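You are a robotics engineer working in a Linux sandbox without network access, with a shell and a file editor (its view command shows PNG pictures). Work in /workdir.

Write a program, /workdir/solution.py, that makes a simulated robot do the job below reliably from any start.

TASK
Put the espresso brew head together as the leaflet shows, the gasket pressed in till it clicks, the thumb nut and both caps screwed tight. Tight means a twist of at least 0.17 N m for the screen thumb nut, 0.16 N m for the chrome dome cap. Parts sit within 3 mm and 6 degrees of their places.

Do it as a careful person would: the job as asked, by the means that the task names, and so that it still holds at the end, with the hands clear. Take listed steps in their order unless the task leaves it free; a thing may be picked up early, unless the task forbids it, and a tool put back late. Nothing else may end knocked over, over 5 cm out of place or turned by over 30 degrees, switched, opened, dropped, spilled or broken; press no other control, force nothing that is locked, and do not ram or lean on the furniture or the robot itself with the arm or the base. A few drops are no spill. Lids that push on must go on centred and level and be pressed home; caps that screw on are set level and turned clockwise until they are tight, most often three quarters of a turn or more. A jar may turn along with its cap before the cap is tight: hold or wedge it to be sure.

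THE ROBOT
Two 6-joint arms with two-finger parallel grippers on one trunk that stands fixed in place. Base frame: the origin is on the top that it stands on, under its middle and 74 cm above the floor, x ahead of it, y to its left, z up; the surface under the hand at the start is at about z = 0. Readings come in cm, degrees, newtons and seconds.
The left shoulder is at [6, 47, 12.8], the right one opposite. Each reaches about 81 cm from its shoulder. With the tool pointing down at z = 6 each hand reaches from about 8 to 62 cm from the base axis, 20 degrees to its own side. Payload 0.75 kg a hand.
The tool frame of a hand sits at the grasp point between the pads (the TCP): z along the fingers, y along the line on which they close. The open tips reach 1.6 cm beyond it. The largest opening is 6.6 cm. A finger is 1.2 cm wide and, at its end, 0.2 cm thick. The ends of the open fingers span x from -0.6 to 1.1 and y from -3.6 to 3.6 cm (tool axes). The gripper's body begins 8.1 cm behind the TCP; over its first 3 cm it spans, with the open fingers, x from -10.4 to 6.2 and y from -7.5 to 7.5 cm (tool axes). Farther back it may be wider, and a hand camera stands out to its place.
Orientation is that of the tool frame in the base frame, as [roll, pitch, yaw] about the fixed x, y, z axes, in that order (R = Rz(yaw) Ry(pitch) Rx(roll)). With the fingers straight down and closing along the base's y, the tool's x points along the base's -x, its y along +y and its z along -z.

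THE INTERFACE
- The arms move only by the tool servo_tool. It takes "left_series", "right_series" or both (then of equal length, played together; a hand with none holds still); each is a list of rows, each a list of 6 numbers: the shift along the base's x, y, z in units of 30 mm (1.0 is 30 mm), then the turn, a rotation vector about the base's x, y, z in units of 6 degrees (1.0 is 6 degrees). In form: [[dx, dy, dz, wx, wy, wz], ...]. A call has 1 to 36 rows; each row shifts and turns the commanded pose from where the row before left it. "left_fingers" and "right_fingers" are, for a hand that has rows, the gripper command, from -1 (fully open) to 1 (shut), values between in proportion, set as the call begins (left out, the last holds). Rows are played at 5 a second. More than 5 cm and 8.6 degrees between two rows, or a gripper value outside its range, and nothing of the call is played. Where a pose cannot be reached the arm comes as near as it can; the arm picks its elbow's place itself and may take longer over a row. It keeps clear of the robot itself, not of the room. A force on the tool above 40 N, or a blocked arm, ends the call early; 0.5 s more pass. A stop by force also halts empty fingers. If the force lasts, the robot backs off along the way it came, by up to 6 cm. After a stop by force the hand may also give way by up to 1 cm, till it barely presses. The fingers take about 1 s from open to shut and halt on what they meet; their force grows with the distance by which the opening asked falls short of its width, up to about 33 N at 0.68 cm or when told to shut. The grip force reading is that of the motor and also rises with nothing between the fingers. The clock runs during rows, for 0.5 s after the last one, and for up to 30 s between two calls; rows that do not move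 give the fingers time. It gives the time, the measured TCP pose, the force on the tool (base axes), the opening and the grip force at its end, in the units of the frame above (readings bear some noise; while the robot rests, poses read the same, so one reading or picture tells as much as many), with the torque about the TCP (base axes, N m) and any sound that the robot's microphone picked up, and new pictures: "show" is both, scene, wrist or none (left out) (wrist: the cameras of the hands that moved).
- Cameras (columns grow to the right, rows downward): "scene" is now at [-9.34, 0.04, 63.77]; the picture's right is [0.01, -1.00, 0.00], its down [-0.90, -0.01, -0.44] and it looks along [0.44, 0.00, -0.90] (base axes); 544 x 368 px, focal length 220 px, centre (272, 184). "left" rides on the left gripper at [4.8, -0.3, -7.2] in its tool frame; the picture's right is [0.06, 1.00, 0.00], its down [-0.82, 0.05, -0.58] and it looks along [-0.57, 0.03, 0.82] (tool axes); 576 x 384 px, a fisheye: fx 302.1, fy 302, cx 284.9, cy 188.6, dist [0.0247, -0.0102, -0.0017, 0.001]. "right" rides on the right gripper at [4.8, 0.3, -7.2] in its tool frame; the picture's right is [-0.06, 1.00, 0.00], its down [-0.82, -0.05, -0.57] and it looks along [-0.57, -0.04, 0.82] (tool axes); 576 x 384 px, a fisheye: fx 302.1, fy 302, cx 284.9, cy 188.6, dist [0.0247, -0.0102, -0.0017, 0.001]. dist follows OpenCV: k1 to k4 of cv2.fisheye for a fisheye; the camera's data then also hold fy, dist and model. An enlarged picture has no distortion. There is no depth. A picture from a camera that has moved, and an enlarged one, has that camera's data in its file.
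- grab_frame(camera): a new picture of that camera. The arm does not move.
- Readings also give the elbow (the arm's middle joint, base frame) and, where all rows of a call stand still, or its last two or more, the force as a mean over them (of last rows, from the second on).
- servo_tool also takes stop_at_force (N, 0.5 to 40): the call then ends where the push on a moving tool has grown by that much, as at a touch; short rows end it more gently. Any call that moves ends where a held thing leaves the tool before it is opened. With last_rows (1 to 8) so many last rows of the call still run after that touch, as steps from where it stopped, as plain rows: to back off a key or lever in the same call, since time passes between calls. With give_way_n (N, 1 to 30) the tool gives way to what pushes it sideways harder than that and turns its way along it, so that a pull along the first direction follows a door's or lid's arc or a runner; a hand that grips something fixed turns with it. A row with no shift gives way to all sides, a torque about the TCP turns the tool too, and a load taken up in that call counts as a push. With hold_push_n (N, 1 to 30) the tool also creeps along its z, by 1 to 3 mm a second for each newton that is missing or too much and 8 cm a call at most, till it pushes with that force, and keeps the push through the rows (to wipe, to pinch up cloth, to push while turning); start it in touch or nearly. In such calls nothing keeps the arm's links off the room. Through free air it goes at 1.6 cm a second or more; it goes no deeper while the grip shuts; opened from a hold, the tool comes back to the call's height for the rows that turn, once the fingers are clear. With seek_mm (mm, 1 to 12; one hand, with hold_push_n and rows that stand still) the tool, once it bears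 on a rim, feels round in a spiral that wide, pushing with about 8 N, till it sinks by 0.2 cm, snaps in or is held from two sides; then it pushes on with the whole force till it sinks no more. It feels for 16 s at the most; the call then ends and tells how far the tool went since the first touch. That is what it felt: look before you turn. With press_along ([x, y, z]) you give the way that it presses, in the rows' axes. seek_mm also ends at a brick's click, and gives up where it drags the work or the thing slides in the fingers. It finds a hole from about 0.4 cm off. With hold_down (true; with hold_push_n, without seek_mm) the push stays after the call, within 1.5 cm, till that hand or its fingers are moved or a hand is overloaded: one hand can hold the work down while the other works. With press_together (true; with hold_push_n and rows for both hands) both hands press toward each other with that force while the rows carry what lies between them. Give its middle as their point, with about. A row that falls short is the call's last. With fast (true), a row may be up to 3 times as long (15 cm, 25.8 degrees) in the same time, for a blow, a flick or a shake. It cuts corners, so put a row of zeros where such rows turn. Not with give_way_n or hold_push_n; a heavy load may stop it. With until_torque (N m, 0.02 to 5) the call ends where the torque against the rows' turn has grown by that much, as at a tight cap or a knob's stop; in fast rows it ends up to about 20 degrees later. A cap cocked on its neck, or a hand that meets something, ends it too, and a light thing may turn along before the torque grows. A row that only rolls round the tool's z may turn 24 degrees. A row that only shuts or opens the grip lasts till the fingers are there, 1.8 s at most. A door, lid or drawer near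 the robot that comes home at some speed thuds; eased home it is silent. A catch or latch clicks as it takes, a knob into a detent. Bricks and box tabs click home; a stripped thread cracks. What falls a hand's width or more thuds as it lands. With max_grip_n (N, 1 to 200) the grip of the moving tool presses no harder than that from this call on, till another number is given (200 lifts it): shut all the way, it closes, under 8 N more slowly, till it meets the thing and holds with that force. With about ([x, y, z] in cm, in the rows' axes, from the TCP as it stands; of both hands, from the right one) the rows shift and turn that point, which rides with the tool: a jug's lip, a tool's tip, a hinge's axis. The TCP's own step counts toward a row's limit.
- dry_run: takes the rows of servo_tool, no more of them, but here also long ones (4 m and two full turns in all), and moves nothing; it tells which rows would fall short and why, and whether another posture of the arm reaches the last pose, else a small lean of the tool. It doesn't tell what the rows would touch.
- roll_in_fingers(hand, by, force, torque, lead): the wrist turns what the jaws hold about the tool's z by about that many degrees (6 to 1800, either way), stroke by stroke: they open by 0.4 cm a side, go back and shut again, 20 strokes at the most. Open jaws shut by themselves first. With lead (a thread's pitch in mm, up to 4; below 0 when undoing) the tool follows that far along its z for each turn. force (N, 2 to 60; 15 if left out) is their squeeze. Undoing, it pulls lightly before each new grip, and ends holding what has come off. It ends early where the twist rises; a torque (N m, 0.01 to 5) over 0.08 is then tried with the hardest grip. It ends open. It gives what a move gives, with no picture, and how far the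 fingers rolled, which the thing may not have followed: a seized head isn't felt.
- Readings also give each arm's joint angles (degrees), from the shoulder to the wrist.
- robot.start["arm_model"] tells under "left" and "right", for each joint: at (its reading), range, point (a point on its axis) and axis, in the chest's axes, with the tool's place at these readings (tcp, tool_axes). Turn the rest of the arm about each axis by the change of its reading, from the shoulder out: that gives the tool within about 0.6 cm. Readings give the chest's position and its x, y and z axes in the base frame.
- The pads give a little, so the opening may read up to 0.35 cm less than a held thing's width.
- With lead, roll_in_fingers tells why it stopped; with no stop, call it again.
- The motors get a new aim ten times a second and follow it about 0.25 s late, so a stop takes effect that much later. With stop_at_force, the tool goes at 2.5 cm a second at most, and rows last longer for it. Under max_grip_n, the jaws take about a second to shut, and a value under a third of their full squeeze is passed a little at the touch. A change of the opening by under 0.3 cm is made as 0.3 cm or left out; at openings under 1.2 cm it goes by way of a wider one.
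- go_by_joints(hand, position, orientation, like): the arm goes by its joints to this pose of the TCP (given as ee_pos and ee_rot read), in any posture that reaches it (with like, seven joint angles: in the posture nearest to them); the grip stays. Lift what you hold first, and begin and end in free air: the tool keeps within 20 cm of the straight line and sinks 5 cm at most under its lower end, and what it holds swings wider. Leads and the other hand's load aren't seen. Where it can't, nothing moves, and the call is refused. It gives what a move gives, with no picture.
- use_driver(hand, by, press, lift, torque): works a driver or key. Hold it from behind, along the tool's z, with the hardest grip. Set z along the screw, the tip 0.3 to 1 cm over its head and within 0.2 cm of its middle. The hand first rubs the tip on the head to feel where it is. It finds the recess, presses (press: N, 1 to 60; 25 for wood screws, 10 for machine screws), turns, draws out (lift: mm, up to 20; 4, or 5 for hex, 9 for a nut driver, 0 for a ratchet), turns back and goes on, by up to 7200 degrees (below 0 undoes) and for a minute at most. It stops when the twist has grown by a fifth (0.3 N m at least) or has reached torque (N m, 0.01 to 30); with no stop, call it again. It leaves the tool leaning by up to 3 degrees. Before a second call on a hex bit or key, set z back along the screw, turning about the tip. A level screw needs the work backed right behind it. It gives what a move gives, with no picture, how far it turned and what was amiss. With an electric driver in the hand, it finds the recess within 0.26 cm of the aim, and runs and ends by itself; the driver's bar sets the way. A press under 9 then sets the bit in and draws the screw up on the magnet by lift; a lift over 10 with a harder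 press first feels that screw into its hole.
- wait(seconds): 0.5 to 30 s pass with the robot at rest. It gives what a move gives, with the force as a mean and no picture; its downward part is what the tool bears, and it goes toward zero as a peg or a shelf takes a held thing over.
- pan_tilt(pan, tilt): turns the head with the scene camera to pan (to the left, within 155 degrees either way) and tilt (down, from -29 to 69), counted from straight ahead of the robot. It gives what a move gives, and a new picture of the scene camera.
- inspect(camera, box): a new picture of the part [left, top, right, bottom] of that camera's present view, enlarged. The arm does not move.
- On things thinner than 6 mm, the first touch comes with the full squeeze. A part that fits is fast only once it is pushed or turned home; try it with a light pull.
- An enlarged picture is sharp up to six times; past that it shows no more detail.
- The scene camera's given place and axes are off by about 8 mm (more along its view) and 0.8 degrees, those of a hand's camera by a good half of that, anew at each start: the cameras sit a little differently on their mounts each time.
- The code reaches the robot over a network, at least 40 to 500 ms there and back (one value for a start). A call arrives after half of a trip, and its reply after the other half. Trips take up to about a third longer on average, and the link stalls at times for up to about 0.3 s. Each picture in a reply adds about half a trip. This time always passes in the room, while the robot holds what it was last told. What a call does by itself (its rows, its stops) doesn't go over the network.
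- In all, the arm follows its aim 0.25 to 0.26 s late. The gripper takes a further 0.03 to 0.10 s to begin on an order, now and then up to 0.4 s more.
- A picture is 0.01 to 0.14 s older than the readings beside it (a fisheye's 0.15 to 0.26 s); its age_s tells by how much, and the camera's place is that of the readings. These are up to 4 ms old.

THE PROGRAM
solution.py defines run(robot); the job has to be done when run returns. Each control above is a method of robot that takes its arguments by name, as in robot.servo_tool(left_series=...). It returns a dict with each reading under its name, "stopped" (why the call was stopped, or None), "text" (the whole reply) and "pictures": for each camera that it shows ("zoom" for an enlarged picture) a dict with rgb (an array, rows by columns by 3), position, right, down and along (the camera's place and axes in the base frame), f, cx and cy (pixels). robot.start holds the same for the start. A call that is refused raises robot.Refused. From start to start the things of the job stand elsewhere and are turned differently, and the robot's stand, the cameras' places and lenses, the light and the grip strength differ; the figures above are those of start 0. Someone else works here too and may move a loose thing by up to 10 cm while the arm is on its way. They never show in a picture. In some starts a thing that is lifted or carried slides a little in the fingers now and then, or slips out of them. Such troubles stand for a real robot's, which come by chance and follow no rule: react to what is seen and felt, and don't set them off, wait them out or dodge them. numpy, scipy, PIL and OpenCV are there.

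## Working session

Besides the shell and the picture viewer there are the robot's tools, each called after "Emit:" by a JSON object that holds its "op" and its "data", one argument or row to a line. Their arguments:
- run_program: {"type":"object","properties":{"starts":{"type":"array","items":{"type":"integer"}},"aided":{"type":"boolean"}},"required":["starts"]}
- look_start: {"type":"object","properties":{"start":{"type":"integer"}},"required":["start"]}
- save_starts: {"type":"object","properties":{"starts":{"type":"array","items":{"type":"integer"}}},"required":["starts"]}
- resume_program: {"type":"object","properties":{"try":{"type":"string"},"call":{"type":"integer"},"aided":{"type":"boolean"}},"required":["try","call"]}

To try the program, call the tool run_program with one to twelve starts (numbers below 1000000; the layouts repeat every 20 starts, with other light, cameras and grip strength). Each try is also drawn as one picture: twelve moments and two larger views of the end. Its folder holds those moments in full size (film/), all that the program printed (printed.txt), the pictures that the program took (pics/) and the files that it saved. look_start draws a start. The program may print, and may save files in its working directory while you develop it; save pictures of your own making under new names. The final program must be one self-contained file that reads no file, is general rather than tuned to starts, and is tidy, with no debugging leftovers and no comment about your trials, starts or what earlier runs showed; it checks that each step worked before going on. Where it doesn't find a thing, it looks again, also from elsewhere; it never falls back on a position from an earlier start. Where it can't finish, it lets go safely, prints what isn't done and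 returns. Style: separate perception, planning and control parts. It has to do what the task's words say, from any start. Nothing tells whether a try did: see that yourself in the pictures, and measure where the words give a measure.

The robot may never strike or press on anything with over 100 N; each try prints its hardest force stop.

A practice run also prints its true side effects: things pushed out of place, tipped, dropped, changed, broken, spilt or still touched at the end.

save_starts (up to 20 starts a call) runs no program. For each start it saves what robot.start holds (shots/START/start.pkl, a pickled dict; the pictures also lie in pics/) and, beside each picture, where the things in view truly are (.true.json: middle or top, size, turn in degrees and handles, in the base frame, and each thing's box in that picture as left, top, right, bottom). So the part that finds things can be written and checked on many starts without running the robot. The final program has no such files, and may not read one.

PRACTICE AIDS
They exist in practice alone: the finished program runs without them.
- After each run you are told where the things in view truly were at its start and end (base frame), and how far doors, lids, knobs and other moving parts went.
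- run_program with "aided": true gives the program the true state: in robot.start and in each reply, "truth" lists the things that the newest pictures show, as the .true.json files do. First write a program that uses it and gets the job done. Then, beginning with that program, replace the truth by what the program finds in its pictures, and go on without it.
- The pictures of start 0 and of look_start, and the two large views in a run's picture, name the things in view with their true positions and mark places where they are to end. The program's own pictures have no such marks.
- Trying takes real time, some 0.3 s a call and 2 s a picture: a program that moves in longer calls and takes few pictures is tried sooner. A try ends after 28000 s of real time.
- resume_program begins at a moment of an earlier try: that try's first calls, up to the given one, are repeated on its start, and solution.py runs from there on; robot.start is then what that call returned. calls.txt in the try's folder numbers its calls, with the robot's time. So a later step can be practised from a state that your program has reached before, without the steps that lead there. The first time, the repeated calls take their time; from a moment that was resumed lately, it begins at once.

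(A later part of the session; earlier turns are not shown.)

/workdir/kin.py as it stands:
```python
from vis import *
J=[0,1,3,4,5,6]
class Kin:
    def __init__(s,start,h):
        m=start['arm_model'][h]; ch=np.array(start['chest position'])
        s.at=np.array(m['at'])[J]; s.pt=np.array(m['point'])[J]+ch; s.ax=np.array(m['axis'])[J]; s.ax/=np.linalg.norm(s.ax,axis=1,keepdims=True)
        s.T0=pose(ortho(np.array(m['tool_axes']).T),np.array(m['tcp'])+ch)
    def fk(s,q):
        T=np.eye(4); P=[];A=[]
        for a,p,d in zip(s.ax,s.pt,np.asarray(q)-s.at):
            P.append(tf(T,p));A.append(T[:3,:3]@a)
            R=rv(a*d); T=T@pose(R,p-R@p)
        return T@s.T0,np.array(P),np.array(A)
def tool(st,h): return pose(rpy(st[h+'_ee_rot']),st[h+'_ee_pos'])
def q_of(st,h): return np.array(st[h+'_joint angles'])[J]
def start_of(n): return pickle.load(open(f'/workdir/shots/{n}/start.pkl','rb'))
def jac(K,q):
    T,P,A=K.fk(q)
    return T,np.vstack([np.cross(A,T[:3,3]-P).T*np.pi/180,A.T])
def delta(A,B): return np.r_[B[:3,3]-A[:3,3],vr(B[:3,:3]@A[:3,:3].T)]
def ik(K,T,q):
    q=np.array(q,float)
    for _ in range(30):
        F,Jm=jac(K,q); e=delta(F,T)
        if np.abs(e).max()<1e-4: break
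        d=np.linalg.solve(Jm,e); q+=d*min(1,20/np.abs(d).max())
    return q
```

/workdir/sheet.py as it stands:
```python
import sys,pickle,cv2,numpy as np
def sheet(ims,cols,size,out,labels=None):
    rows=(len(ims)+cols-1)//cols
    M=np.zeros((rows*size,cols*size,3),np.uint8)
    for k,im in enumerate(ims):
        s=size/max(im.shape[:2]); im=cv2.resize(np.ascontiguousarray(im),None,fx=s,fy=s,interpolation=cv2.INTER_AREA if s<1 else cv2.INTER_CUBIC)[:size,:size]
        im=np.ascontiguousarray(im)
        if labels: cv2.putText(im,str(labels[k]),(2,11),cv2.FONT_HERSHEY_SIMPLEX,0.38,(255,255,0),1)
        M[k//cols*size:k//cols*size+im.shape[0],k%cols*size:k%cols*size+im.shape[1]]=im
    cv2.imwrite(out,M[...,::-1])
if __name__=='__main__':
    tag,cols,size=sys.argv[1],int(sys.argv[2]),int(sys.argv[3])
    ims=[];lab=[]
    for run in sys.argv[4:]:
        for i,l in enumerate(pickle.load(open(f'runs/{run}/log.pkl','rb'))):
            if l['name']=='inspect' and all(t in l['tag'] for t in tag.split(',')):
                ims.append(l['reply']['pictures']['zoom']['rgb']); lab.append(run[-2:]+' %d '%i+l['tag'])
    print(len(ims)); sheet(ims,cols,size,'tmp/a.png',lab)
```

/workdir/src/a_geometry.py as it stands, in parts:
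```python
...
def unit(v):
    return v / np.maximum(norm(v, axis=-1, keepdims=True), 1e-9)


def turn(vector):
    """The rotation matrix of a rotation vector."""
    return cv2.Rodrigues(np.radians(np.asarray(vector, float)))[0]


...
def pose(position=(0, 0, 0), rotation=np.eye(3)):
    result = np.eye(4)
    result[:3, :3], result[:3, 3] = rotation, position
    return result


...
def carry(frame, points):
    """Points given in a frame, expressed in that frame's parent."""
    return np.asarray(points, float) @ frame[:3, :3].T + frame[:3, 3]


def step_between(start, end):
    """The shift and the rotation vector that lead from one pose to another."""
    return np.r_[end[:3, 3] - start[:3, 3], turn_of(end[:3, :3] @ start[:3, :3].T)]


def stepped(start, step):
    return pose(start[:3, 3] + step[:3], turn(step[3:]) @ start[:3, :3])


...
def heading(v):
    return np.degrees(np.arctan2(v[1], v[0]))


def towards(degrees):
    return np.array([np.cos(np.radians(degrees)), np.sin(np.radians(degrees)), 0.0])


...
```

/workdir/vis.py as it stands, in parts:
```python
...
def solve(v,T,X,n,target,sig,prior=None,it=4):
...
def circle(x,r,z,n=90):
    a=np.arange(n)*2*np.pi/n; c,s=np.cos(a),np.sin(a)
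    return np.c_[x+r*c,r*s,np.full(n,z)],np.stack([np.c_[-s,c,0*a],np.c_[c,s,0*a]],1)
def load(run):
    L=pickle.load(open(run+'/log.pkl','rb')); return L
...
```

View /workdir/tmp/b.png

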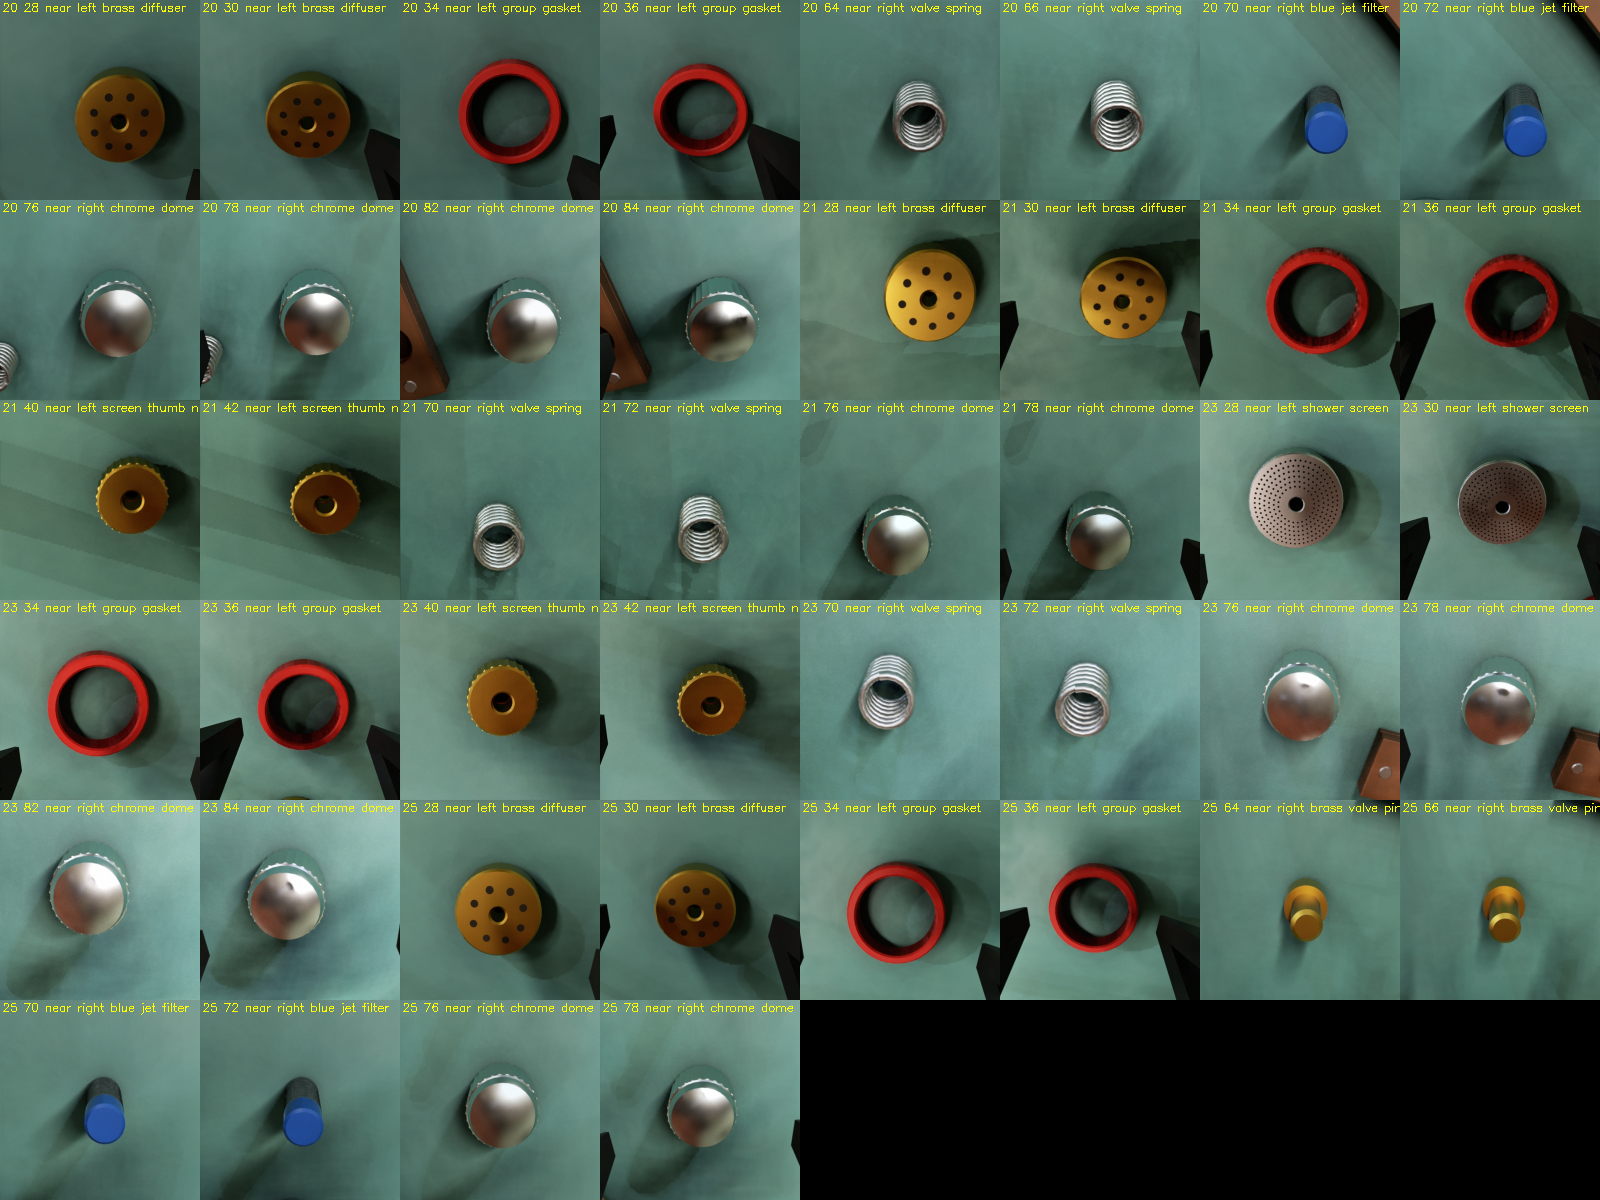

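View /workdir/tmp/a.png

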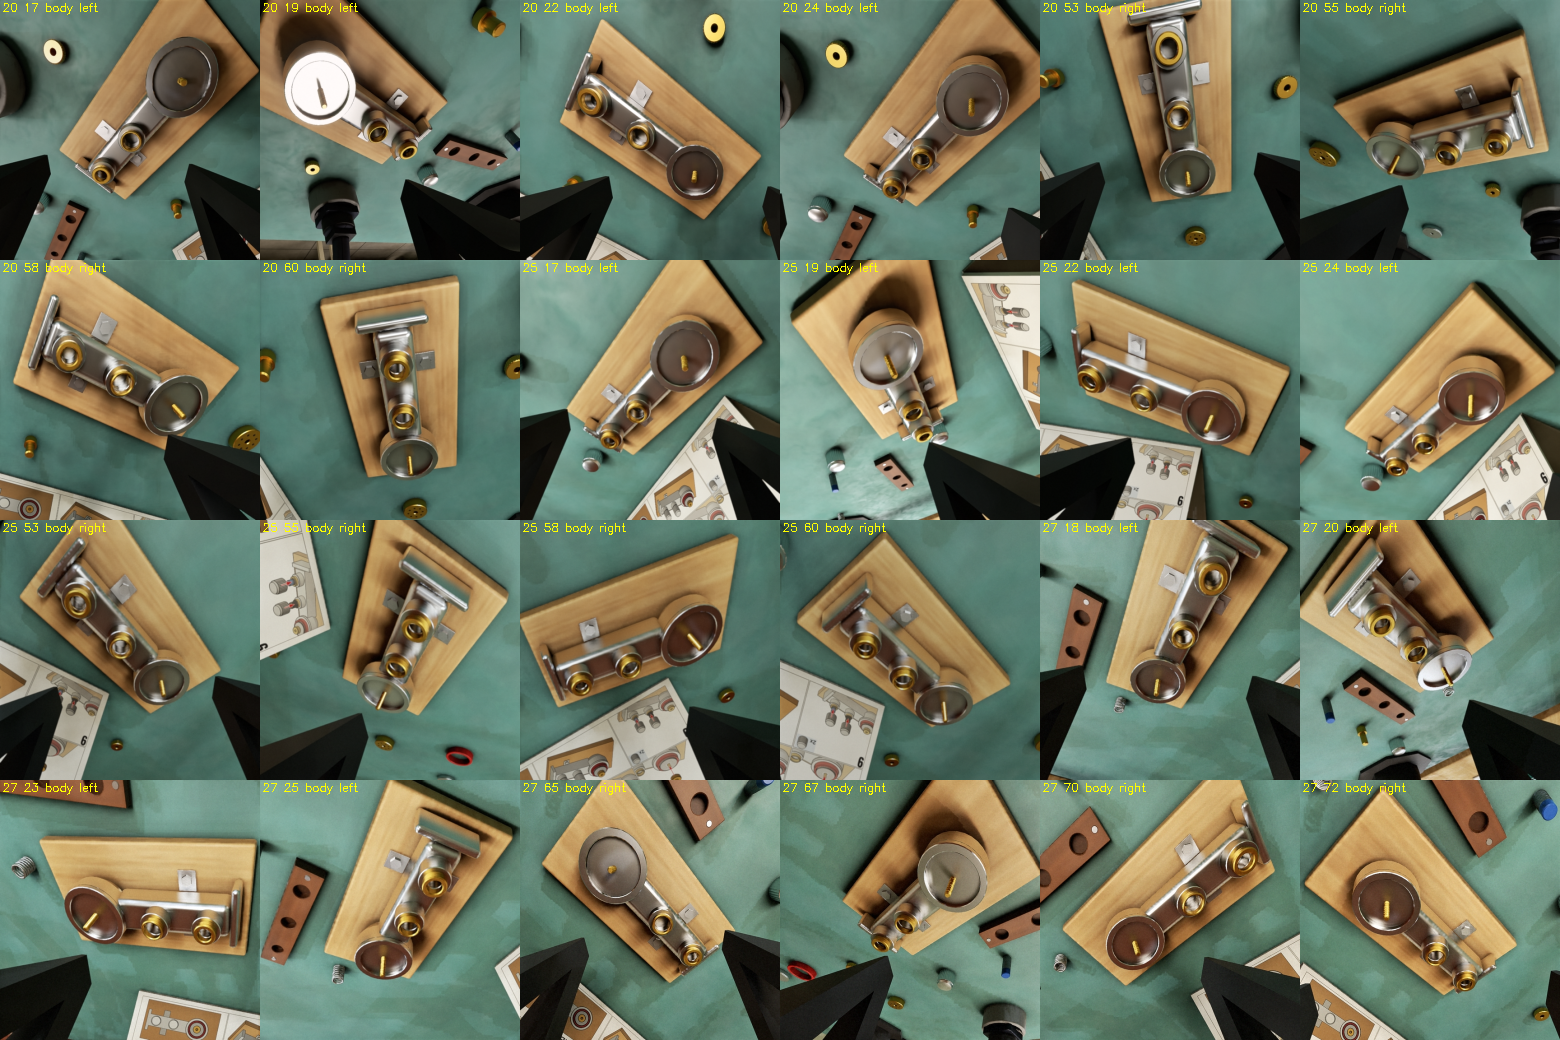

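```bash
cd /workdir && cat t10.py t11.py; python3 - <<'EOF'
import pickle
from sheet import sheet
L=pickle.load(open('runs/008_start14/log.pkl','rb'))
ims=[];lab=[]
for i,l in enumerate(L):
    if l['name']=='inspect':
        print(i,l['tag'],l['args']['box'],l['state']['left_finger_gap'],l['state']['right_finger_gap'],end=' | ')
        if len(ims)<6: ims.append(l['reply']['pictures']['zoom']['rgb']);lab.append(i)
sheet(ims,3,480,'tmp/a.png',lab)
EOF
```

```text
from kin import *
np.set_printoptions(precision=2,suppress=True,linewidth=200)
L=[l for l in load('runs/008_start14') if l['name']=='inspect']
def bp(l,px,ax,val):
    v=View(l['reply']['pictures']['zoom']); T=inv(tool(l['state'],'left'))@v.T
    for u in px:
        d=T[:3,:3]@np.r_[(np.array(u)/0.85-v.c)/v.f,1]; o=T[:3,3]; print(u,o+d*(val-o[ax])/d[ax])
    print('cam',T[:3,3])
bp(L[0],[(290,55),(339,56),(160,410),(410,318),(465,410),(309,145),(311,457)],1,-3.5)
bp(L[1],[(135,67),(143,69),(405,75),(418,72),(115,355),(418,355),(30,265),(110,422)],0,0)
bp(L[4],[(298,80),(318,80),(308,175),(275,490),(338,490),(115,490),(490,468)],0,0)
v=View(start_of(14)['pictures']['left']); print(inv(tool(start_of(14),'left'))@v.T)
ims=[]
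for st,h in((14,'left'),(14,'right')):
    l=[l for l in load('runs/007_start14') if l['name']=='inspect' and l['tag']==h][0]
    im=l['reply']['pictures']['zoom']['rgb'][:,:,::-1]
    ims.append((255*(im/255.)**0.5).astype(np.uint8))
im=cv2.imread('runs/005_start0/pics/044_zoom.png');ims.append((255*(im/255.)**0.5).astype(np.uint8))
cv2.imwrite('tmp/a.png',np.hstack(ims))
from kin import *
np.set_printoptions(precision=2,suppress=True,linewidth=200)
for st in (0,14):
    L=load(f'runs/007_start{st}'); S=start_of(st); K=Kin(S,'left'); E=[];Tq=[];tag=[]
    for l in L:
        if l['tag'].startswith('j'):
            s=l['state'];q=q_of(s,'left'); E.append(ik(K,tool(s,'left'),q)-ik(K,l['cmd'],q)); T,P,A=K.fk(q)
            Tq.append(np.cross(A,T[:3,3]-P)@np.array(s['left_contact_force'])/100+A@np.array(s['left_torque'])); tag.append(int(l['tag'][1]))
    E=np.array(E);Tq=np.array(Tq)
    for j in range(6):
        p=np.polyfit(np.radians(E[:,j]),Tq[:,j],1); print(st,j,'k %.1f Nm/rad'%p[0],'corr %.2f'%np.corrcoef(E[:,j],Tq[:,j])[0,1],'tau range',Tq[:,j].min().round(2),Tq[:,j].max().round(2))
print([x for x in L[-1]['reply']['text'].split('\n')])
2 finger [216, 150, 366, 300] 6.61 6.61 | 4 finger [216, 151, 366, 301] 6.61 6.61 | 6 finger [216, 152, 366, 302] 6.61 6.61 | 8 finger [249, 160, 329, 240] 0.0 6.61 | 10 finger [249, 160, 329, 240] 0.0 6.61 | 15 brass diffuser [201, 25, 364, 188] 6.61 6.61 | 17 brass diffuser [177, 32, 382, 237] 6.61 6.61 | 19 brass diffuser [191, 25, 388, 222] 6.61 6.61 | 23 shower screen [202, 20, 372, 190] 6.61 6.61 | 25 shower screen [183, 27, 390, 233] 6.61 6.61 | 27 shower screen [186, 14, 387, 216] 6.61 6.61 | 31 brass valve pin [214, 27, 344, 158] 6.61 6.61 | 33 brass valve pin [190, 39, 370, 219] 6.61 6.61 | 35 brass valve pin [196, 21, 364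, 189] 6.61 6.61 | 39 valve spring [231, 44, 352, 164] 6.61 6.61 | 41 valve spring [211, 61, 372, 221] 6.61 6.61 | 43 valve spring [214, 60, 365, 211] 6.61 6.61 | 47 blue jet filter [229, 42, 351, 165] 6.61 6.61 | 49 blue jet filter [206, 57, 375, 226] 6.61 6.61 | 51 blue jet filter [213, 51, 370, 209] 6.61 6.61 | 55 group gasket [185, 3, 382, 200] 6.61 6.61 | 57 group gasket [159, 6, 406, 253] 6.61 6.61 | 59 group gasket [164, 15, 403, 254] 6.61 6.61 | 63 screen thumb nut [221, 38, 348, 165] 6.61 6.61 | 65 screen thumb nut [206, 48, 362, 205] 6.61 6.61 | 67 screen thumb nut [212, 36, 364, 187] 6.61 6.61 | 71 chrome dome cap [212, 21, 367, 176] 6.61 6.61 | 73 chrome dome cap [184, 36, 399, 251] 6.61 6.61 | 75 chrome dome cap [190, 29, 388, 227] 6.61 6.61 | 79 chrome dome cap [203, 23, 358, 178] 6.61 6.61 | 81 chrome dome cap [174, 36, 389, 251] 6.61 6.61 | 83 chrome dome cap [189, 27, 387, 225] 6.61 6.61 | 
```

View /workdir/tmp/a.png

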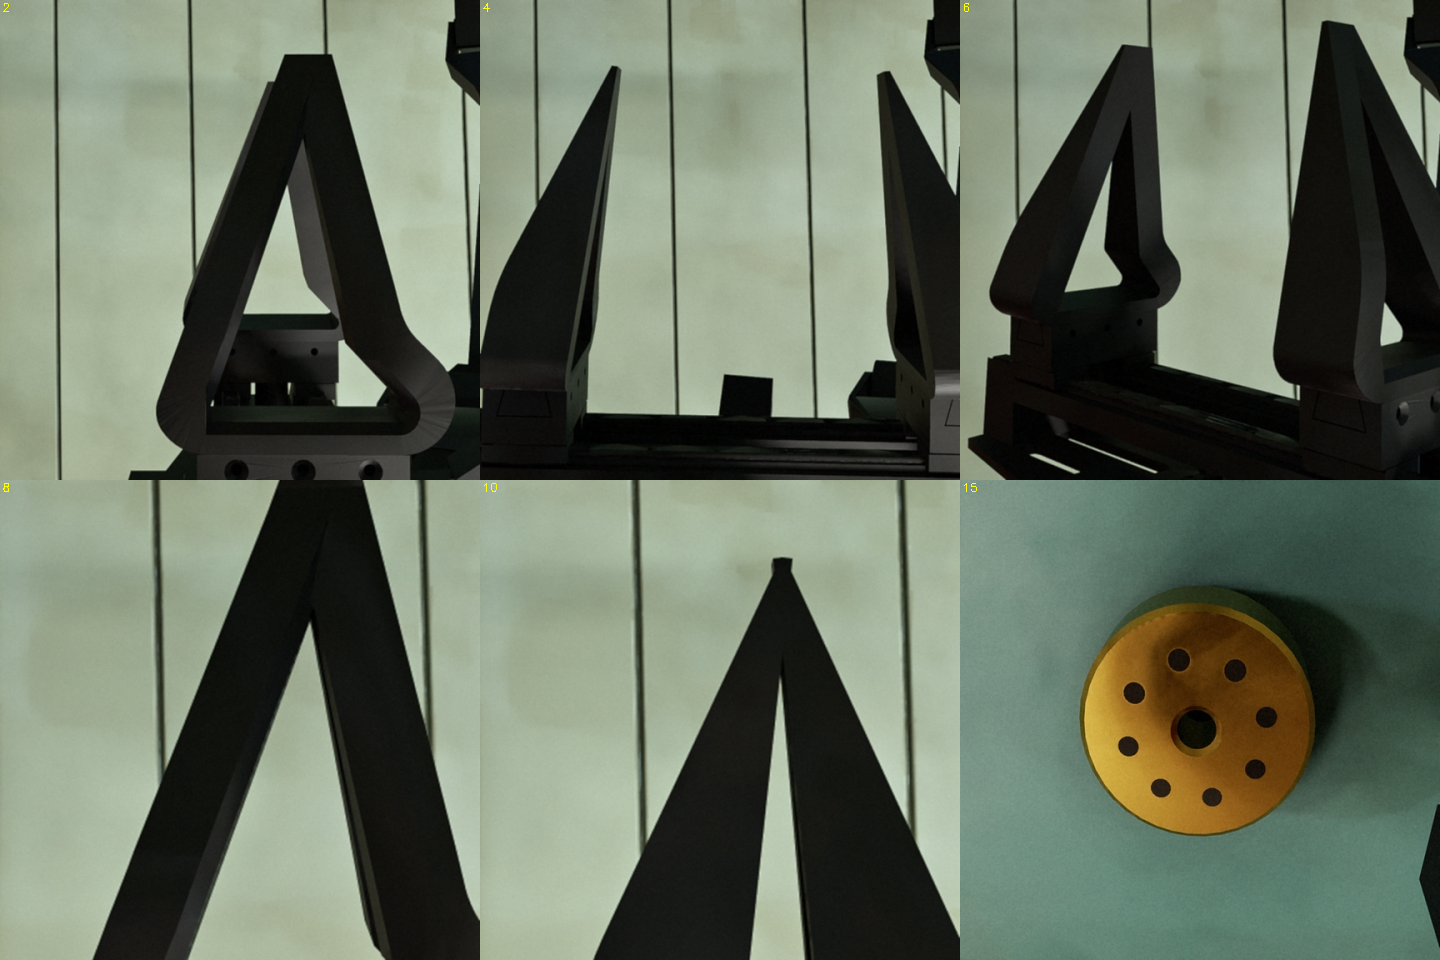

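```bash
cd /workdir && cat > src/b_things.py <<'EOF'


# ======================================================================================
# The things
# ======================================================================================


@dataclass(frozen=True)
class Shape:
    """A round thing that stands on z = 0."""
    drums: tuple    # (radius, bottom, top) of the cylinders that make up its outside
    rims: tuple     # (radius, height) of its sharp circles

    @property
    def radius(self):
        return max(radius for radius, _, _ in self.drums)

    @property
    def height(self):
        return max(top for _, _, top in self.drums)


# The body's frame lies on the table under the middle of its board, x from bowl to flange.
BOARD = np.array([11.95, 6.45, 1.55])   # half length, half width, height of the upper edge
BOWL_X, MIDDLE_PORT_X, END_PORT_X = -5.5, 2.26, 7.97
BODY = (
    (BOWL_X, Shape(((3.55, 1.6, 5.62),), ((3.55, 5.62), (2.86, 5.62)))),
    (BOWL_X, Shape(((0.31, 5.6, 8.1),), ())),
    (MIDDLE_PORT_X, Shape(((1.155, 6.35, 7.15),), ((1.155, 7.15), (0.985, 7.15), (1.56, 6.33)))),
    (END_PORT_X, Shape(((1.13, 6.55, 7.35),), ((1.13, 7.35), (0.78, 7.35), (1.535, 6.55)))),
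)

DIFFUSER = Shape(((1.95, 0.0, 1.52),), ((1.87, 1.6), (1.95, 1.52), (0.36, 1.52)))
SCREEN = Shape(((2.2, 0.0, 1.15),), ((2.17, 1.2), (0.37, 1.2)))
GASKET = Shape(((2.8, 0.0, 1.45),), ((2.8, 1.42), (2.3, 1.45)))
NUT = Shape(((1.17, 0.0, 1.3),), ((1.1, 1.4), (0.32, 1.32)))
PIN = Shape(((0.9, 0.0, 1.5), (0.6, 1.5, 3.9)), ((0.9, 1.5), (0.6, 3.85), (0.45, 4.0)))
SPRING = Shape(((0.88, 0.0, 2.35),), ((0.88, 2.3), (0.7, 2.3)))
FILTER = Shape(((0.7, 0.0, 3.9),), ((0.7, 3.9), (0.6, 4.0)))
CAP = Shape(((1.58, 0.0, 2.6), (1.36, 2.6, 3.15)), ((1.36, 3.15),))
EOF
cat > src/c_edges.py <<'EOF'


# ======================================================================================
# Perception: laying models over pictures
# ======================================================================================


class View:
    """An enlarged, undistorted picture. Its methods take points in the camera's own axes."""

    def __init__(self, picture):
        self.image = cv2.GaussianBlur(picture["rgb"].astype(np.float32), (0, 0), 0.7)
        self.focal = picture["f"]
        self.centre = np.array([picture["cx"], picture["cy"]]) - 0.5
        self.free = np.ones(self.image.shape[:2], np.uint8)     # 0 where the hand is in the way
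        self.free[[0, -1]] = self.free[:, [0, -1]] = 0

    def pixels(self, points):
        return points[..., :2] / np.maximum(points[..., 2:], 0.05) * self.focal + self.centre

    def rays(self, pixels):
        flat = (np.asarray(pixels, float) - self.centre) / self.focal
        return np.concatenate([flat, np.ones_like(flat[..., :1])], axis=-1)

    def sample(self, pixels, layer=None):
        layer = self.image if layer is None else layer
        grid = pixels.astype(np.float32).reshape(len(pixels), -1, 2)
        values = cv2.remap(layer, grid, None, cv2.INTER_LINEAR, borderMode=cv2.BORDER_REPLICATE)
        return values.reshape(pixels.shape[:-1] + layer.shape[2:])

    def shows(self, pixels):
        return self.sample(pixels, self.free) > 0

    def cover(self, corners):
        """Marks the picture as blocked behind a convex solid."""
        hull = cv2.convexHull(np.clip(self.pixels(corners), -3e4, 3e4).astype(np.int32))
        cv2.fillConvexPoly(self.free, hull, 0)


# An outline is an N x 3 x 3 array: for each sample its point, the edge's direction there and
# the direction out of the material.

def straight_edge(start, end, outward, count):
    points = np.linspace(start, end, count)
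    directions = unit(np.subtract(end, start)), np.asarray(outward, float)
    return np.stack([points, *(np.broadcast_to(d, points.shape) for d in directions)], axis=1)


def round_edge(radius, height):
    angles = np.linspace(0, 2 * np.pi, int(24 + 20 * radius), endpoint=False)
    outward = np.c_[np.cos(angles), np.sin(angles), 0 * angles]
    return np.stack([radius * outward + UP * height, np.cross(UP, outward), outward], axis=1)


def shifted(outline, shift):
    return outline + np.outer([1, 0, 0], shift)


def behind_drums(points, eye, drums, margin=-0.03):
    """Which points an eye cannot see for the upright cylinders of a shape."""
    hidden = np.zeros(len(points), bool)
    ray = eye - points
    nearest = -(points[:, :2] * ray[:, :2]).sum(1) / np.maximum((ray[:, :2] ** 2).sum(1), 1e-9)
    for radius, bottom, top in drums:
        low, high = ((z - points[:, 2]) / np.maximum(ray[:, 2], 1e-6)
                     for z in (bottom - margin, top + margin))
        along = np.clip(nearest, np.maximum(low, 0), np.maximum(high, 0))
        passes = norm(points[:, :2] + along[:, None] * ray[:, :2], axis=1) < radius + margin
        hidden |= passes & (high > 0)
    return hidden


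def round_outline(shape, eye, with_foot=True):
    """The rims and flanks of a round thing that an eye sees."""
    edges = [round_edge(*rim) for rim in shape.rims]
    if with_foot:
        edges.append(round_edge(*shape.drums[0][:2]))
    for radius, bottom, top in shape.drums:
        if norm(eye[:2]) > 1.3 * radius:
            spread = np.degrees(np.arccos(radius / norm(eye[:2])))
            count = 2 + int(8 * (top - bottom) * norm(unit(eye)[:2]))
            for side in (towards(heading(eye) - spread), towards(heading(eye) + spread)):
                edges.append(straight_edge(radius * side + UP * (bottom + 0.1),
                                           radius * side + UP * (top - 0.1), side, count))
    outline = np.concatenate(edges) if edges else np.zeros((0, 3, 3))
    return outline[~behind_drums(outline[:, 0], eye, shape.drums)]


def board_outline(eye):
    """The board's silhouette against the table."""
    edges = []
    for axis, sign in ((0, -1), (0, 1), (1, -1), (1, 1)):
        outward, along = np.eye(3)[axis] * sign, np.eye(3)[1 - axis] * (BOARD[1 - axis] - 0.5)
        middle = outward * BOARD[axis] + UP * (0.05 if eye @ outward > BOARD[axis] else BOARD[2])
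        edges.append(straight_edge(middle - along, middle + along, outward, 40))
    return np.concatenate(edges)


def body_outline(eye, fitted=()):
    """The circles of the bowl and the ports; fitted holds the (place, shape) of parts on them."""
    edges = []
    for x, shape in BODY:
        place = np.array([x, 0, 0])
        edges.append(shifted(round_outline(shape, eye - place, with_foot=False), place))
    outline = np.concatenate(edges)
    for place, shape in fitted:
        outline = outline[~behind_drums(outline[:, 0] - place, eye - place, shape.drums, 0.05)]
    return outline


# A finger tapers toward its tip. Each of its faces: place at the tip, slope per cm back.
TIP_Z = 1.6
FINGER_FAR, FINGER_NEAR = (-0.25, -0.34), (0.75, 0.29)
FINGER_INNER, FINGER_OUTER = (0.0, 0.08), (0.18, 0.5)


def finger_point(x_face, y_face, back, half_gap):
    y = abs(half_gap) + y_face[0] + y_face[1] * back
    return np.array([x_face[0] + x_face[1] * back, np.copysign(y, half_gap), TIP_Z - back])


def finger_corners(half_gap, length=5.5):
    return np.array([finger_point(x_face, y_face, back, half_gap) for back in (0, length)
                     for x_face in (FINGER_FAR, FINGER_NEAR)
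                     for y_face in (FINGER_INNER, FINGER_OUTER)])


def finger_outline(gap):
    """The silhouette of the open fingers' ends in their hand's camera, in tool axes."""
    edges = []
    for half in (-gap / 2, gap / 2):
        for faces, outward in (((FINGER_FAR, FINGER_INNER), (-1, -half / gap, 0)),
                               ((FINGER_NEAR, FINGER_OUTER), (1, half / gap, 0))):
            edges.append(straight_edge(finger_point(*faces, 0.2, half),
                                       finger_point(*faces, 2.2, half), outward, 20))
        ends = [finger_point(face, FINGER_INNER, 0, half) for face in (FINGER_FAR, FINGER_NEAR)]
        edges.append(straight_edge(*np.linspace(*ends, 11)[[1, -2]], UP, 12))
    return np.concatenate(edges)


def woodiness(rgb):
    return np.clip((rgb[..., 0] - rgb[..., 1]) / (rgb[..., 0] + rgb[..., 1] + 20), -0.08, 0.1) * 300


def blackness(rgb):
    return -np.clip(rgb[..., 1], 25, 70)


def project(view, frame, outline):
    """The pixels of an outline's points and its outward normals in the picture."""
    pixels = view.pixels(carry(frame, outline[:, 0]))
    along, outward = (view.pixels(carry(frame, outline[:, 0] + 0.01 * outline[:, k])) - pixels
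                      for k in (1, 2))
    normals = unit(np.c_[along[:, 1], -along[:, 0]])
    return pixels, normals * np.where((normals * outward).sum(1) < 0, -1, 1)[:, None]


def find_edges(view, pixels, normals, reach, trait=None):
    """How far along each normal the picture has an edge, and where one was found at all.

    With a trait, only a step from much of it to little of it counts; else any change of colour.
    """
    pitch = max(0.5, reach / 25)
    steps = np.arange(-np.ceil(reach / pitch) - 3, np.ceil(reach / pitch) + 4) * pitch
    line = pixels[:, None] + steps[:, None] * normals[:, None]
    colours = view.sample(line)
    if trait is None:
        strength = norm(colours[:, 4:] - colours[:, :-4], axis=-1)
    else:
        strength = trait(colours[:, :-4]) - trait(colours[:, 4:])
    free = view.shows(line)
    strength *= free[:, 4:] & free[:, :-4]
    steps = steps[2:-2]
    weighted = strength * np.exp(-0.5 * (steps / reach) ** 2)
    summits = (strength[:, 1:-1] >= strength[:, 2:]) & (strength[:, 1:-1] >= strength[:, :-2])
    best = (weighted[:, 1:-1] * summits).argmax(1) + 1
    before, peak, after = (strength[np.arange(len(best)), best + k] for k in (-1, 0, 1))
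    found = (peak > 12) & (peak >= before) & (peak >= after) & (before > 0) & (after > 0)
    nudge = 0.5 * (before - after) / np.minimum(before - 2 * peak + after, -1e-6)
    return steps[best] + pitch * np.clip(nudge, -0.5, 0.5), found


@dataclass
class Fit:
    frame: np.ndarray           # the model's pose in the camera's axes
    information: np.ndarray     # of a step (shift, turn) of the model in its own axes
    matches: list               # per outline: the share of its visible points that met an edge
    counts: list                # per outline: how many of its points are in view


def fit_outlines(view, guess, outlines, reaches, spread, start=None):
    """Moves a model till its outlines lie on the picture's edges.

    outlines(eye, reach) lists (outline, trait); spread says how far the guess may be off in
    each of the model's six directions; reaches are the widths of the search, in pixels.
    """
    frame = guess if start is None else start
    prior = np.diag(1.0 / np.square(spread))
    for reach in reaches:
        points, normals, targets, sights = [], [], [], []
        for outline, trait in outlines(inv(frame)[:3, 3], reach):
            outline = outline[carry(frame, outline[:, 0])[:, 2] > 2.0]
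            if len(outline) == 0:
                sights.append((0, 0))
                continue
            pixels, normal = project(view, frame, outline)
            offsets, found = find_edges(view, pixels, normal, reach, trait)
            found &= view.shows(pixels) | (reach > 10)
            sights.append((found.sum(), view.shows(pixels).sum()))
            points.append(outline[found, 0])
            normals.append(normal[found])
            targets.append((pixels + offsets[:, None] * normal)[found])
        points, normals, targets = (np.concatenate(a + [np.zeros((0, n))])
                                    for a, n in ((points, 3), (normals, 2), (targets, 2)))
        noise = max(reach / 4, 0.6)
        for _ in range(4):
            seen = carry(frame, points)
            misses = ((view.pixels(seen) - targets) * normals).sum(1)
            slope = np.c_[normals, -(normals * seen[:, :2]).sum(1) / seen[:, 2]]
            slope = (slope * view.focal / seen[:, 2:]) @ frame[:3, :3]
            jacobian = np.c_[slope, np.radians(np.cross(points, slope))]
            weights = 0.2 / (noise ** 2 + misses ** 2)      # neighbours' errors go together
            information = (jacobian.T * weights) @ jacobian
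            off = step_between(np.eye(4), inv(guess) @ frame)
            step = -np.linalg.solve(information + prior, jacobian.T @ (weights * misses) + prior @ off)
            frame = frame @ stepped(np.eye(4), step)
    close = np.split(np.abs(misses) < max(1.2, reach / 2), np.cumsum([n for n, _ in sights])[:-1])
    return Fit(frame, information, [c.sum() / max(n, 1) for c, (_, n) in zip(close, sights)],
               [n for _, n in sights])
EOF
cat > build.py <<'EOF'
import glob,sys
def build(out='/workdir/sol.py',extra=''):
    s=''.join(open(f).read() for f in sorted(glob.glob('/workdir/src/[a-z]_*.py')))
    open(out,'w').write(s+extra)
if __name__=='__main__': build()
EOF
cat > lab.py <<'EOF'
import pickle,json,sys,time
import build; build.build()
import sol
from sol import *
from sheet import sheet
np.set_printoptions(precision=2,suppress=True,linewidth=200)
def rpy(r): return Rotation.from_euler('xyz',r,degrees=True).as_matrix()
def load(run): return pickle.load(open(f'/workdir/runs/{run}/log.pkl','rb'))
def truth(start): return json.load(open(f'/workdir/shots/{start%20}/pics/000_scene.true.json'))['things']
def body_truth(start):
    t=truth(start)[0]; return pose(t['centre'][:2]+[0],turn(UP*t['yaw']))
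def tool_of(st,h): return pose(st[h+'_ee_pos'],rpy(st[h+'_ee_rot']))
def cam_of(pic):
    u,_,v=np.linalg.svd(np.array([pic['right'],pic['down'],pic['along']]).T); return pose(pic['position'],u@v)
def draw(view,frame,outline,im=None,col=(0,255,0),s=1):
    if im is None: im=cv2.resize(np.clip(view.image,0,255).astype(np.uint8),None,fx=s,fy=s,interpolation=cv2.INTER_CUBIC)
    for u in view.pixels(carry(frame,outline[:,0])):
        if np.abs(u).max()<2000: cv2.circle(im,tuple(int(x) for x in ((u+0.5)*s-0.5)*16),16,col,-1,cv2.LINE_AA,4)
    return im
EOF
cat > u1.py <<'EOF'
from lab import *
# fingers
obs=[];ims=[]
for st in range(20,30):
    L=load(f'010_start{st}')
    for h in('left','right'):
        res=[]
        for l in L:
            if l['tag']=='survey '+h:
                p=l['reply']['pictures']['zoom']; v=View(p); g=inv(cam_of(p))@tool_of(l['state'],h); gap=l['state'][h+'_finger_gap']
                o=finger_outline(gap)
                f=fit_outlines(v,g,lambda e,r:[(o,blackness if r>3 else None)],(40,25,12,6,3,2),[.5,.5,.5,.5,.5,.5])
                res.append(np.r_[step_between(inv(g),inv(f.frame)),f.matches[0]])
                obs.append((st,h,v,g,f,gap))
                if len(res)==1 and st<23: ims.append(draw(v,f.frame,o)[280:520])
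        print(st,h,np.median(res,0),np.ptp(res,axis=0))
pickle.dump([o for o in obs if o[4].matches[0]>0.7],open('tmp/fing.pkl','wb'))
cv2.imwrite('tmp/a.png',np.vstack([np.hstack(ims[i:i+2]) for i in (0,2,4)])[...,::-1])
EOF
python3 u1.py
```

```text
20 left [ 0.13  0.4   0.15 -0.15  0.07  0.08  0.53] [0.06 0.02 0.06 0.37 0.08 0.64 0.12]
20 right [-0.29 -0.18  0.6   0.01  0.14  0.06  0.57] [0.07 0.07 0.1  0.45 0.25 0.58 0.11]
21 left [-0.11 -0.16 -0.23  0.03  0.04 -0.03  0.52] [0.05 0.04 0.17 0.12 0.17 0.22 0.04]
21 right [ 0.53 -0.   -0.07 -0.01  0.03  0.04  0.53] [0.06 0.04 0.03 0.05 0.04 0.1  0.03]
22 left [-0.16 -0.25  0.13  0.05  0.04  0.05  0.51] [0.02 0.05 0.08 0.05 0.04 0.1  0.02]
22 right [-0.12  0.09  0.11 -0.11  0.03  0.18  0.53] [0.05 0.05 0.12 0.17 0.1  0.28 0.12]
23 left [ 0.39 -0.29 -0.31  0.08  0.01 -0.02  0.5 ] [0.03 0.04 0.06 0.02 0.04 0.09 0.01]
23 right [-0.37  0.16  0.56  0.14 -0.03  0.07  0.5 ] [0.09 0.07 0.15 0.26 0.09 0.35 0.07]
24 left [-0.2   0.27  0.28 -0.06  0.04 -0.09  0.5 ] [0.04 0.06 0.09 0.05 0.04 0.06 0.02]
24 right [-0.25 -0.22  0.19  0.01  0.05  0.09  0.5 ] [0.07 0.05 0.12 0.27 0.15 0.51 0.05]
25 left [-0.06  0.25 -0.4   0.03 -0.    0.1   0.5 ] [0.05 0.05 0.08 0.06 0.05 0.11 0.03]
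25 right [-0.01 -0.08  0.05 -0.07  0.02 -0.    0.51] [0.05 0.07 0.06 0.09 0.06 0.13 0.06]
26 left [-0.16  0.    0.32  0.05  0.15 -0.01  0.52] [0.05 0.03 0.02 0.08 0.07 0.23 0.16]
26 right [-0.81 -0.04  1.19 -0.1   0.18 -0.05  0.64] [0.05 0.07 0.1  0.18 0.23 0.36 0.15]
27 left [-0.55  0.07  0.27  0.01  0.03  0.04  0.51] [0.04 0.03 0.15 0.13 0.09 0.18 0.04]
27 right [-0.06 -0.01 -0.03 -0.12  0.03  0.26  0.52] [0.04 0.08 0.1  0.02 0.09 0.12 0.13]
28 left [-0.71  0.17  0.58  0.03  0.13 -0.11  0.54] [0.02 0.06 0.1  0.12 0.13 0.23 0.11]
28 right [ 0.08 -0.6   0.16  0.05  0.07  0.    0.51] [0.1  0.03 0.06 0.1  0.11 0.21 0.02]
29 left [ 0.82  0.25  0.13 -0.    0.05 -0.13  0.52] [0.03 0.08 0.11 0.23 0.2  0.34 0.04]
29 right [-0.12  0.19  0.38  0.12  0.12 -0.16  0.55] [0.05 0.08 0.04 0.49 0.13 0.65 0.14]
```

View /workdir/tmp/a.png

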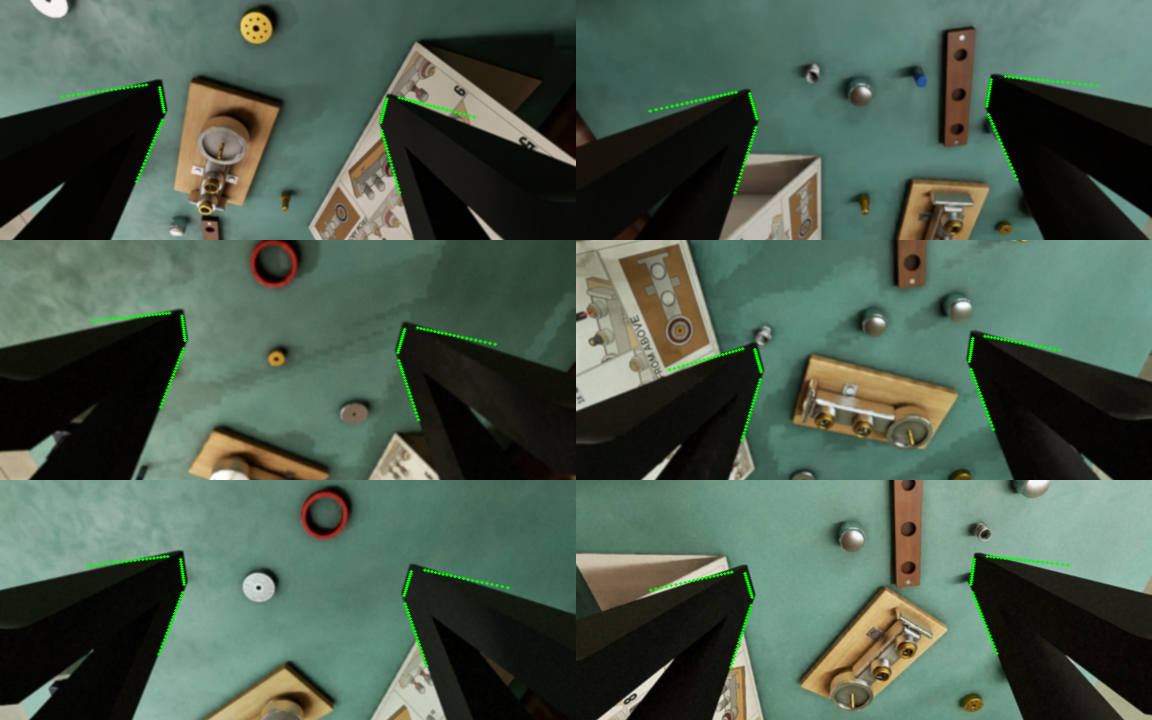

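```bash
cd /workdir && python3 t10.py 2>&1 | head -24; cat > u2.py <<'EOF'
from lab import *
obs=[]
for st in range(20,30):
    L=load(f'010_start{st}')
    for h in('left','right'):
        vs=[]
        for l in L:
            if l['tag']=='survey '+h:
                p=l['reply']['pictures']['zoom']; vs.append(View(p)); g=inv(cam_of(p))@tool_of(l['state'],h); gap=l['state'][h+'_finger_gap']
        v=vs[0]; v.image=np.median([x.image for x in vs],0).astype(np.float32)
        obs.append([v,g,gap,g])
m0=np.array([-0.25,-0.34,0.75,0.29,-0.0,0.08,0.18,0.5]); sg=np.array([.1,.03,.1,.03,.001,.03,.05,.06]); m=m0.copy(); m[2]=0.85; m[3]=0.2
def setm(m): sol.FINGER_FAR,sol.FINGER_NEAR,sol.FINGER_INNER,sol.FINGER_OUTER=m.reshape(4,2)
for it,w in enumerate((8,6,4,3,2,2)):
    setm(m); E=[]
    for o in obs:
        v,g,gap,_=o; ol=finger_outline(gap)
        f=fit_outlines(v,g,lambda e,r:[(ol,blackness if r>3 else None)],(40,25,12,8) if it==0 else (w,),[.5]*6,start=o[3]); o[3]=f.frame
        u,n=project(v,f.frame,ol); off,ok=find_edges(v,u,n,w,blackness if w>3 else None); E.append((n,u+off[:,None]*n,ok))
    def res(x):
        setm(x[:8]); r=[(x[:8]-m0)/sg]
        for k,(o,(n,t,ok)) in enumerate(zip(obs,E)):
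            d=x[8+6*k:14+6*k]; F=o[1]@stepped(np.eye(4),d)
            e=((o[0].pixels(carry(F,finger_outline(o[2])[:,0]))-t)*n).sum(1)[ok]/(w/4)
            r+= [np.sign(e)*np.sqrt(np.log1p(e*e)),d/0.45]
        return np.concatenate(r)
    x=np.r_[m,np.concatenate([step_between(np.eye(4),inv(o[1])@o[3]) for o in obs])]
    s=least_squares(res,x,max_nfev=6); m=s.x[:8]
    for k,o in enumerate(obs): o[3]=o[1]@stepped(np.eye(4),s.x[8+6*k:14+6*k])
    print(w,m.round(3).tolist(),s.cost)
M=np.array([step_between(inv(o[1]),inv(o[3])) for o in obs]); print(M.mean(0),M.std(0))
setm(m)
ims=[draw(o[0],o[3],finger_outline(o[2]),s=2)[600:950] for o in obs[:3]]
cv2.imwrite('tmp/a.png',np.vstack(ims)[...,::-1])
EOF
time python3 u2.py
```

```text
(290, 55) [ 0.77 -3.5   1.96]
(339, 56) [ 1.77 -3.5   1.87]
(160, 410) [-2.3  -3.5  -5.06]
(410, 318) [ 2.82 -3.5  -3.53]
(465, 410) [ 3.77 -3.5  -5.38]
(309, 145) [ 1.03 -3.5   0.07]
(311, 457) [ 0.66 -3.5  -6.13]
cam [ -0.32 -22.46  -1.22]
(135, 67) [0.   2.6  2.39]
(143, 69) [0.   2.41 2.33]
(405, 75) [ 0.   -3.97  1.92]
(418, 72) [ 0.   -4.29  1.98]
(115, 355) [ 0.    3.28 -4.52]
(418, 355) [ 0.   -3.91 -4.76]
(30, 265) [ 0.    5.28 -2.33]
(110, 422) [ 0.    3.43 -6.08]
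cam [-22.38  -0.05  -1.15]
(298, 80) [ 0.   -0.74  2.21]
(318, 80) [ 0.   -0.99  2.2 ]
(308, 175) [ 0.   -0.81  1.02]
(275, 490) [ 0.   -0.24 -2.8 ]
(338, 490) [ 0.   -1.   -2.83]
(115, 490) [ 0.    1.71 -2.73]
(490, 468) [ 0.   -2.86 -2.63]
8 [-0.177, -0.341, 0.764, 0.211, 0.0, 0.088, 0.176, 0.417] 43.99004764663444
6 [-0.179, -0.343, 0.764, 0.211, 0.0, 0.089, 0.178, 0.417] 43.91883092011369
4 [-0.179, -0.348, 0.765, 0.212, 0.0, 0.091, 0.174, 0.416] 65.8150670846287
3 [-0.208, -0.337, 0.783, 0.207, -0.0, 0.088, 0.178, 0.422] 55.915039337081744
2 [-0.207, -0.341, 0.78, 0.208, -0.0, 0.09, 0.193, 0.415] 90.39244747377309
2 [-0.207, -0.342, 0.779, 0.209, -0.0, 0.091, 0.197, 0.415] 90.5655724418866
[-0.07  0.01 -0.01  0.04 -0.05 -0.01] [0.35 0.21 0.42 0.26 0.26 0.27]
real	0m29.097s
user	0m31.977s
sys	0m0.473s
```

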